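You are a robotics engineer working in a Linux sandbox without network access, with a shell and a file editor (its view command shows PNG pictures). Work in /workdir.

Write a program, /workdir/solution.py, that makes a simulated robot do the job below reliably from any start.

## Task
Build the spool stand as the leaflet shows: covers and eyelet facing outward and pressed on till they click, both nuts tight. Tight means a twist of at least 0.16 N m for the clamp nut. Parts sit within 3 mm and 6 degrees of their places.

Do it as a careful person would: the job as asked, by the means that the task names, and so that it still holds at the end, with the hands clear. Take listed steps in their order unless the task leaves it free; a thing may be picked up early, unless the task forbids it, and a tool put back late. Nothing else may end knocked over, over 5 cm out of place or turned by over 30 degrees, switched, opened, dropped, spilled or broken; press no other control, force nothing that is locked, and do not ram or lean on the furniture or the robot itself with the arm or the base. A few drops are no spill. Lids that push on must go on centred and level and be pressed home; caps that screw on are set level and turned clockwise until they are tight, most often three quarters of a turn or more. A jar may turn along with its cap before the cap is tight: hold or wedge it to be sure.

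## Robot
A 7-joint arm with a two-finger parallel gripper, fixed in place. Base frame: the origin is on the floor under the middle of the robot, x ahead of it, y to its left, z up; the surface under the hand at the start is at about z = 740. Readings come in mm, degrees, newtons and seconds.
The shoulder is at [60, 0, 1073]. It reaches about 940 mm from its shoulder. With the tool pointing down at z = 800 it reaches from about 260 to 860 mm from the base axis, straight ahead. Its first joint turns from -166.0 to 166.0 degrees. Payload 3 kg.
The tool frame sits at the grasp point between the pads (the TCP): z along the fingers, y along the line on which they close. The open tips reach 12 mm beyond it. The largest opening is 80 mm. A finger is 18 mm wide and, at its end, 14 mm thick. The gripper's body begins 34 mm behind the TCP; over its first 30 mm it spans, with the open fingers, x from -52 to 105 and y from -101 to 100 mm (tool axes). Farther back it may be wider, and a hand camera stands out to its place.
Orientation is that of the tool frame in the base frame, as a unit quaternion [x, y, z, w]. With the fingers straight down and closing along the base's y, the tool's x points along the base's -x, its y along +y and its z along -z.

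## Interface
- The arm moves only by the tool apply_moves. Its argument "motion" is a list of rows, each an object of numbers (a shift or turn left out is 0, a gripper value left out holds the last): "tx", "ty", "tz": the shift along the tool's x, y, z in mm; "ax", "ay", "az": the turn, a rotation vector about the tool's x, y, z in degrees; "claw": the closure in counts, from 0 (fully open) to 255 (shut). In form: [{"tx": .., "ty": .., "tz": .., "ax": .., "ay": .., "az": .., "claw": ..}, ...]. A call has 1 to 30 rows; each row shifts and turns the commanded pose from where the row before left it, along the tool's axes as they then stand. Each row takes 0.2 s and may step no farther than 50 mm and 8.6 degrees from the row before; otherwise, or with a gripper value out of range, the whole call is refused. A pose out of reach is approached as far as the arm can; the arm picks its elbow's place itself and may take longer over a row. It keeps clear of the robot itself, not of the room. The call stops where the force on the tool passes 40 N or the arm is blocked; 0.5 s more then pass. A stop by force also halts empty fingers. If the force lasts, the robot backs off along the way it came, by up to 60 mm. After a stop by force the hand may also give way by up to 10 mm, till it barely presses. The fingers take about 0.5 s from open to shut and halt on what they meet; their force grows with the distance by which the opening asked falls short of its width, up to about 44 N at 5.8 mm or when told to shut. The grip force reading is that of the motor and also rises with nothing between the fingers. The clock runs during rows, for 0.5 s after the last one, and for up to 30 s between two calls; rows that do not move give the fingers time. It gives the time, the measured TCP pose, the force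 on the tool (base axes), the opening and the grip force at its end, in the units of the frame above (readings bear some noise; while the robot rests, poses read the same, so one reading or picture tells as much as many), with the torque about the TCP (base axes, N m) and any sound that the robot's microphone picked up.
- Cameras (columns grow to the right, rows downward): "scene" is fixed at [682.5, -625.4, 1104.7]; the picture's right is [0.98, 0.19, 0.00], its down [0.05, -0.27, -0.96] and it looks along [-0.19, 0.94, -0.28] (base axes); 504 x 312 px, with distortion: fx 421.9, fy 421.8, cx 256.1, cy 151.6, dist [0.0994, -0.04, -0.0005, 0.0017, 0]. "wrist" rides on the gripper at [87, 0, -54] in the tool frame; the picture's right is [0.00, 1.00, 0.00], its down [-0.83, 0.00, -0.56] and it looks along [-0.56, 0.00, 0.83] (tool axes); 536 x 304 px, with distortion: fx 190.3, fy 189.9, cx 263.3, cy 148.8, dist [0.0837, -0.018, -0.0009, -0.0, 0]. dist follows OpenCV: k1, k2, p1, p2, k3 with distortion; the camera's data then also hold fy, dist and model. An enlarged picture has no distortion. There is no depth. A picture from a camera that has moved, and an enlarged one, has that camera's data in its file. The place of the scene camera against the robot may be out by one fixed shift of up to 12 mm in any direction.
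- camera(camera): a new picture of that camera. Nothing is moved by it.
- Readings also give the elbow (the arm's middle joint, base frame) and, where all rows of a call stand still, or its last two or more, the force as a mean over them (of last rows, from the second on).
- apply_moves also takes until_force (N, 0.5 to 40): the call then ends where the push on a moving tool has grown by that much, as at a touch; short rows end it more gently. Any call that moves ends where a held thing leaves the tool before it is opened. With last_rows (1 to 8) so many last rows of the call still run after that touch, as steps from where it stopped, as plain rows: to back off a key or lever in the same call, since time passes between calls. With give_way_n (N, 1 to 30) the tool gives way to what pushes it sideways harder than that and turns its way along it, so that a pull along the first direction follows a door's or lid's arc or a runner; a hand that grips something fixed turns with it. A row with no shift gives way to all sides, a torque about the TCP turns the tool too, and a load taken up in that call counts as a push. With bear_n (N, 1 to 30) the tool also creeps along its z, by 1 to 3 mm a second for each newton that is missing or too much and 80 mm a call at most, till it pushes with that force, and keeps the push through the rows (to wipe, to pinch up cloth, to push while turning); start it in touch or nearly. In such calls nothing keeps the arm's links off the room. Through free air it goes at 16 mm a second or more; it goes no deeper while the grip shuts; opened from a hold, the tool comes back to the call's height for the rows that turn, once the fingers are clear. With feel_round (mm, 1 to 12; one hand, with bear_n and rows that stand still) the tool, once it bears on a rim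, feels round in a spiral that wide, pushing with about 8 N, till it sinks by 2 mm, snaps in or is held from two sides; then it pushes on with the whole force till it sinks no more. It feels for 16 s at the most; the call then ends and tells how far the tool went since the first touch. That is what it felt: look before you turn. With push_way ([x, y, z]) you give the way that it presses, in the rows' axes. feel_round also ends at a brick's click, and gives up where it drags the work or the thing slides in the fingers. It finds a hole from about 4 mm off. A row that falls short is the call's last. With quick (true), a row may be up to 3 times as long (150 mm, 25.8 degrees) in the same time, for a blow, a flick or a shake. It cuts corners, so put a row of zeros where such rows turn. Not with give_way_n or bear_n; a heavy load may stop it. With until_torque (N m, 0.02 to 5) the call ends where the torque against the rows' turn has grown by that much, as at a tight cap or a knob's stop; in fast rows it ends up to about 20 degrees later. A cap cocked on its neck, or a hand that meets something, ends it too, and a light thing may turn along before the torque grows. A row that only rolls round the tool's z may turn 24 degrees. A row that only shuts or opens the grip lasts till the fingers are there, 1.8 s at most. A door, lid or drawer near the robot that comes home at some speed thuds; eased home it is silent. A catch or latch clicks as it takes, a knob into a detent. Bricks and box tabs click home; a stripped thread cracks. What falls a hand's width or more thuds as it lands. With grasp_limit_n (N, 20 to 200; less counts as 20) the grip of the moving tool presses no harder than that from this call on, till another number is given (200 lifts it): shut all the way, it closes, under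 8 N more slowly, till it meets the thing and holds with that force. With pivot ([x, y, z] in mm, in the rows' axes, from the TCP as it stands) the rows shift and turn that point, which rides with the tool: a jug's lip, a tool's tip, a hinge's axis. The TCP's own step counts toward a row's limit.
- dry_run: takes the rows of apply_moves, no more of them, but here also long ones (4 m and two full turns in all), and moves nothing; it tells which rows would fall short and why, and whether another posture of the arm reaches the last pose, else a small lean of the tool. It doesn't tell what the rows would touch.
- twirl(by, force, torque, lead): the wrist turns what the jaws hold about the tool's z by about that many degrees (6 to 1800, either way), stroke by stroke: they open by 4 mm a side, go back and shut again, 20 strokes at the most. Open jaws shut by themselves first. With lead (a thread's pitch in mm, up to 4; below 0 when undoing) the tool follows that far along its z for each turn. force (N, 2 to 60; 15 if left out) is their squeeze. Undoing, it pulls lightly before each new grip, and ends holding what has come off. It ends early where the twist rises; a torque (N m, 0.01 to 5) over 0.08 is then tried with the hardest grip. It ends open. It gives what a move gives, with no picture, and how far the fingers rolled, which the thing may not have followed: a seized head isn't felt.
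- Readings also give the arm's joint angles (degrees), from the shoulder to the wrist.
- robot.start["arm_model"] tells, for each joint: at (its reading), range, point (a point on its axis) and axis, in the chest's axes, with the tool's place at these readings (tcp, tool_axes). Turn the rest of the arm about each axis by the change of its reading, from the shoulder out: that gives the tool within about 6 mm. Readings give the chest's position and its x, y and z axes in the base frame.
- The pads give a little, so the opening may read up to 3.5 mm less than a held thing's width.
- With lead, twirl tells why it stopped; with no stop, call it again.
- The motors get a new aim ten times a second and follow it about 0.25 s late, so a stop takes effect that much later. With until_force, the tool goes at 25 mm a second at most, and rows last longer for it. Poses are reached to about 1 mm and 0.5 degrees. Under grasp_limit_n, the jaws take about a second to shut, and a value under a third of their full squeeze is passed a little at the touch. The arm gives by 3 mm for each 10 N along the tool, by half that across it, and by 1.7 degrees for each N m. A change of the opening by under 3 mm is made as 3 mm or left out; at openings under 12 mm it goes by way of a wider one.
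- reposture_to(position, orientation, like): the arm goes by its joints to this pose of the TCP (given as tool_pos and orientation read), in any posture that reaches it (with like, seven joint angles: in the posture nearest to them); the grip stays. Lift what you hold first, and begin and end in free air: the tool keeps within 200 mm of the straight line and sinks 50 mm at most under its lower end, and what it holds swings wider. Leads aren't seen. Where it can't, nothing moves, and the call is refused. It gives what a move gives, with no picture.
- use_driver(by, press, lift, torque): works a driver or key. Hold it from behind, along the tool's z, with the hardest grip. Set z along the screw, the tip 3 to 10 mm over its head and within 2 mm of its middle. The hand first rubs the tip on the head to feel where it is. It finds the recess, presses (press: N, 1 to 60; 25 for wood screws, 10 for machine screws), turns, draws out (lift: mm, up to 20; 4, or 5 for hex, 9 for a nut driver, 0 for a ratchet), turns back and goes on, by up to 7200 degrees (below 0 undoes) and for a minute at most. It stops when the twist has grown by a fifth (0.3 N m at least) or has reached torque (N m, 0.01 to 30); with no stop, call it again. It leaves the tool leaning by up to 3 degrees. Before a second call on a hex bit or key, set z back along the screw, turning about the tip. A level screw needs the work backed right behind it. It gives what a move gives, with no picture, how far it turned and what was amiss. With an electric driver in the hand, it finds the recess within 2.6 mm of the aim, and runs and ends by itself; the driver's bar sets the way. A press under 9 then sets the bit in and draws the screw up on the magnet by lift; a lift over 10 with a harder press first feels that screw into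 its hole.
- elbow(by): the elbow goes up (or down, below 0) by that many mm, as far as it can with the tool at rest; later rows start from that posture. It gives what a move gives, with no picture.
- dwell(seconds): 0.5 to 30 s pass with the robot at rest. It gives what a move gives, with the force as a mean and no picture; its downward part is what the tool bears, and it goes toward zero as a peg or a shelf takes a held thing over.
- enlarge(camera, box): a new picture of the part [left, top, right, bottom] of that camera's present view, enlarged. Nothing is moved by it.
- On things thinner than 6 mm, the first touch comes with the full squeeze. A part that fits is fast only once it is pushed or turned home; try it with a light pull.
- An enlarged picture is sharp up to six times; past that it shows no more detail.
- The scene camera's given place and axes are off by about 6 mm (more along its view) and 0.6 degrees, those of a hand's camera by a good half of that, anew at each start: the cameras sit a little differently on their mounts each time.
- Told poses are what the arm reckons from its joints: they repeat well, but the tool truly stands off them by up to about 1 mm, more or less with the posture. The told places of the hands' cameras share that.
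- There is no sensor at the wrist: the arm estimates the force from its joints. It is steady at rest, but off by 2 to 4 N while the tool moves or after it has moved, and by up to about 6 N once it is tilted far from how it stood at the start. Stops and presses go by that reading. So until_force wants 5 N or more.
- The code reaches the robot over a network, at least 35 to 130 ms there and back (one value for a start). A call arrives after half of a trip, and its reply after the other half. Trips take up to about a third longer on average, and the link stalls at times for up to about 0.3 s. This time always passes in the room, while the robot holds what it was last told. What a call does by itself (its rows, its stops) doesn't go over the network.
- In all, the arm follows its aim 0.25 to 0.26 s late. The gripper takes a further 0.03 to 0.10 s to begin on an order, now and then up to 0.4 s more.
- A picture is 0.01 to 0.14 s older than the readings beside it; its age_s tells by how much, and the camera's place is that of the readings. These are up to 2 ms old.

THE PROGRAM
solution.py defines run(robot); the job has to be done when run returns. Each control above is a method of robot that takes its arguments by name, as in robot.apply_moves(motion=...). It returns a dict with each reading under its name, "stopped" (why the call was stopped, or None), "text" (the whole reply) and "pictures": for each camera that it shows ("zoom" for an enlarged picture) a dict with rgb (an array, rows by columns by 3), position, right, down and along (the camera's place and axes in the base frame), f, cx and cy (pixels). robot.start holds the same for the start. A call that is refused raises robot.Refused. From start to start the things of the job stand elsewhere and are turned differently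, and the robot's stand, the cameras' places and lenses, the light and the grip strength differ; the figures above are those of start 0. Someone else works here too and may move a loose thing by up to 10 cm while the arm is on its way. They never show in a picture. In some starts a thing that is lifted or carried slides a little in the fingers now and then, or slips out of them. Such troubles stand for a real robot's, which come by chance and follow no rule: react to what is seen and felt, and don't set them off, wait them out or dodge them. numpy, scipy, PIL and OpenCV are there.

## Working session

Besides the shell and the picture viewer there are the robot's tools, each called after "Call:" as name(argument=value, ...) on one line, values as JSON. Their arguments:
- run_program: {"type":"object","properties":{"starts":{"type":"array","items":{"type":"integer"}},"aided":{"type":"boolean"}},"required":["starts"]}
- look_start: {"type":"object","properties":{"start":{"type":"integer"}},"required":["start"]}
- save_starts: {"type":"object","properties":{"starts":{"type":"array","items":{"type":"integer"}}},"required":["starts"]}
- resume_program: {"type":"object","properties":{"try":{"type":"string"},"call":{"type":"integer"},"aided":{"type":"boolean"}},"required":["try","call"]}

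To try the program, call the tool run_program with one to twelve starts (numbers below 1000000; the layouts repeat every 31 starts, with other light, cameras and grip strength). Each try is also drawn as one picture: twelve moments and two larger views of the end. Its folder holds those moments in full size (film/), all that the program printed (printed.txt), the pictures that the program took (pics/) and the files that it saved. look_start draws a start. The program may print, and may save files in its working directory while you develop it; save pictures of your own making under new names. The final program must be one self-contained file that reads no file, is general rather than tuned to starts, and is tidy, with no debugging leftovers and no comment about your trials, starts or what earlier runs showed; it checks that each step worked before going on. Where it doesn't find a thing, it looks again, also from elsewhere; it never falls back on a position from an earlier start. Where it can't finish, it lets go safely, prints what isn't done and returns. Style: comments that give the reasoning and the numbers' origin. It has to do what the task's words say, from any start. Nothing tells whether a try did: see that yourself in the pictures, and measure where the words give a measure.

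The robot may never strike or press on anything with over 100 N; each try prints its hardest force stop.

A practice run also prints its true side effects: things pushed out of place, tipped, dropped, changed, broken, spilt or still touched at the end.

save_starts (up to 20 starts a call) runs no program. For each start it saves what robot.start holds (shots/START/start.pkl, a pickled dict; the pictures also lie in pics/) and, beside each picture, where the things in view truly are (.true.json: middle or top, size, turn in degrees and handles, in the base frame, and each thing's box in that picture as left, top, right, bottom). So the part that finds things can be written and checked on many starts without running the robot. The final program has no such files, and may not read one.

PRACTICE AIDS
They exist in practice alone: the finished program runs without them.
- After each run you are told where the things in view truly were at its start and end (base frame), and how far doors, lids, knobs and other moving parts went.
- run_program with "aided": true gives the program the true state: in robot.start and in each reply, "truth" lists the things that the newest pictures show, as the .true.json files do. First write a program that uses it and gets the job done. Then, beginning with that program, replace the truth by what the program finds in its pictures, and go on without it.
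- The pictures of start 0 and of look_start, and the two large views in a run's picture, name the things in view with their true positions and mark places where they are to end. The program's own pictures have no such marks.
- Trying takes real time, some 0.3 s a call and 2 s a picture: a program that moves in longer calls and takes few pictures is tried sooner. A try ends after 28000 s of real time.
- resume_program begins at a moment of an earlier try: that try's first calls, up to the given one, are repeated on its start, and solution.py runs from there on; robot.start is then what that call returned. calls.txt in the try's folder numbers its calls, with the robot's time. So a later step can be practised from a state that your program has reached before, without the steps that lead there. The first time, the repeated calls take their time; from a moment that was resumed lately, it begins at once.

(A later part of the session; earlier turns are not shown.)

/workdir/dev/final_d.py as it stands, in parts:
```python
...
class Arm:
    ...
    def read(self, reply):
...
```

Call:
resume_program(try="052_start327", call=626)

```text
start 327: the program ran to its end; ended at 988 s after 0 calls; force stops 0; side effects: stand cover1 is still touched; picture: runs/062_start327/film.png
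truly, at the start (base frame, mm): spool stand base middle [547.0, 373.0, 767.0], turned -35.0 degrees; roller rail middle [421.0, 664.0, 757.0], turned 146.0 degrees; roller bearing middle [383.0, 465.0, 755.0], turned -45.0 degrees; roller bearing middle [344.0, 504.0, 755.0], turned -45.0 degrees; roller rail middle [835.0, 263.0, 757.0], turned -144.0 degrees; roller bearing middle [638.0, 231.0, 755.0], turned -47.0 degrees; roller bearing middle [676.0, 191.0, 755.0], turned -47.0 degrees; clamp bar middle [654.0, 123.0, 758.0], turned -47.0 degrees; filament guide middle [306.0, 473.0, 753.0], turned 41.0 degrees; rail cover middle [369.0, 579.0, 760.0], turned -45.0 degrees; clamp nut middle [434.0, 512.0, 754.0], turned -3.0 degrees; rail cover middle [751.0, 213.0, 760.0], turned -47.0 degrees; clamp nut middle [560.0, 190.0, 754.0], turned -146.0 degrees; guide eyelet middle [501.0, 527.0, 756.0], turned 16.0 degrees
truly, at the end (base frame, mm): spool stand base middle [547.0, 373.0, 767.0], turned -35.0 degrees; roller rail middle [521.0, 392.0, 772.0], turned -125.0 degrees; roller bearing middle [497.0, 358.0, 781.0], turned 53.0 degrees; roller bearing middle [545.0, 426.0, 781.0], turned -129.0 degrees; roller rail middle [571.0, 356.0, 773.0], turned 55.0 degrees; roller bearing middle [595.0, 391.0, 782.0], turned -130.0 degrees; roller bearing middle [547.0, 322.0, 782.0], turned 60.0 degrees; clamp bar middle [655.0, 124.0, 758.0], turned -47.0 degrees; filament guide middle [306.0, 473.0, 753.0], turned 41.0 degrees; rail cover middle [369.0, 579.0, 760.0], turned -45.0 degrees; clamp nut middle [434.0, 512.0, 754.0], turned -3.0 degrees; rail cover middle [580.0, 350.0, 780.0], turned 55.0 degrees; clamp nut middle [561.0, 191.0, 754.0], turned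 -146.0 degrees; guide eyelet middle [501.0, 527.0, 756.0], turned 16.0 degrees; stand clamp board middle [738.0, 200.0, 748.0], turned -47.0 degrees; spool stand leaflet middle [731.0, 612.0, 873.0], turned -39.0 degrees
clock check
```

```bash
cd /workdir; cp dev/final_d.py solution.py
```

```text
(no output)
```

```bash
cd /workdir; cmp solution.py dev/final_d.py && echo "solution.py = final_d"; cmp solution.py runs/061_start334/solution.py && echo "same as the one tried in run 061"; grep -n "open(\|LOG(\|SHOW(\|KEEP(\|pickle\|truth" solution.py | head; python3 -c "import ast;ast.parse(open('solution.py').read());print('parses')"; for d in runs/061_start*; do echo "$d: $(tail -1 $d/printed.txt | cut -c1-110)"; done
```

```text
solution.py = final_d
same as the one tried in run 061
parses
runs/061_start334: Not built in: bearing, bearing, cover, cover, bar, nut, nut, guide, eyelet
runs/061_start335: The spool stand is built.
runs/061_start337: The spool stand is built.
runs/061_start338: The spool stand is built.
runs/061_start339: The spool stand is built.
runs/061_start340: The spool stand is built.
runs/061_start341: Not built in: rail, bearing, bearing, bearing, bearing, cover, cover, bar, nut, nut, guide, eyelet
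runs/061_start342: The spool stand is built.
runs/061_start343: The spool stand is built.
runs/061_start344: The spool stand is built.
runs/061_start354: Not built in: cover, bar, nut, nut, guide, eyelet
runs/061_start358: Not built in: bearing, bearing, bearing, bearing, cover, cover, bar, nut, nut, guide, eyelet
```

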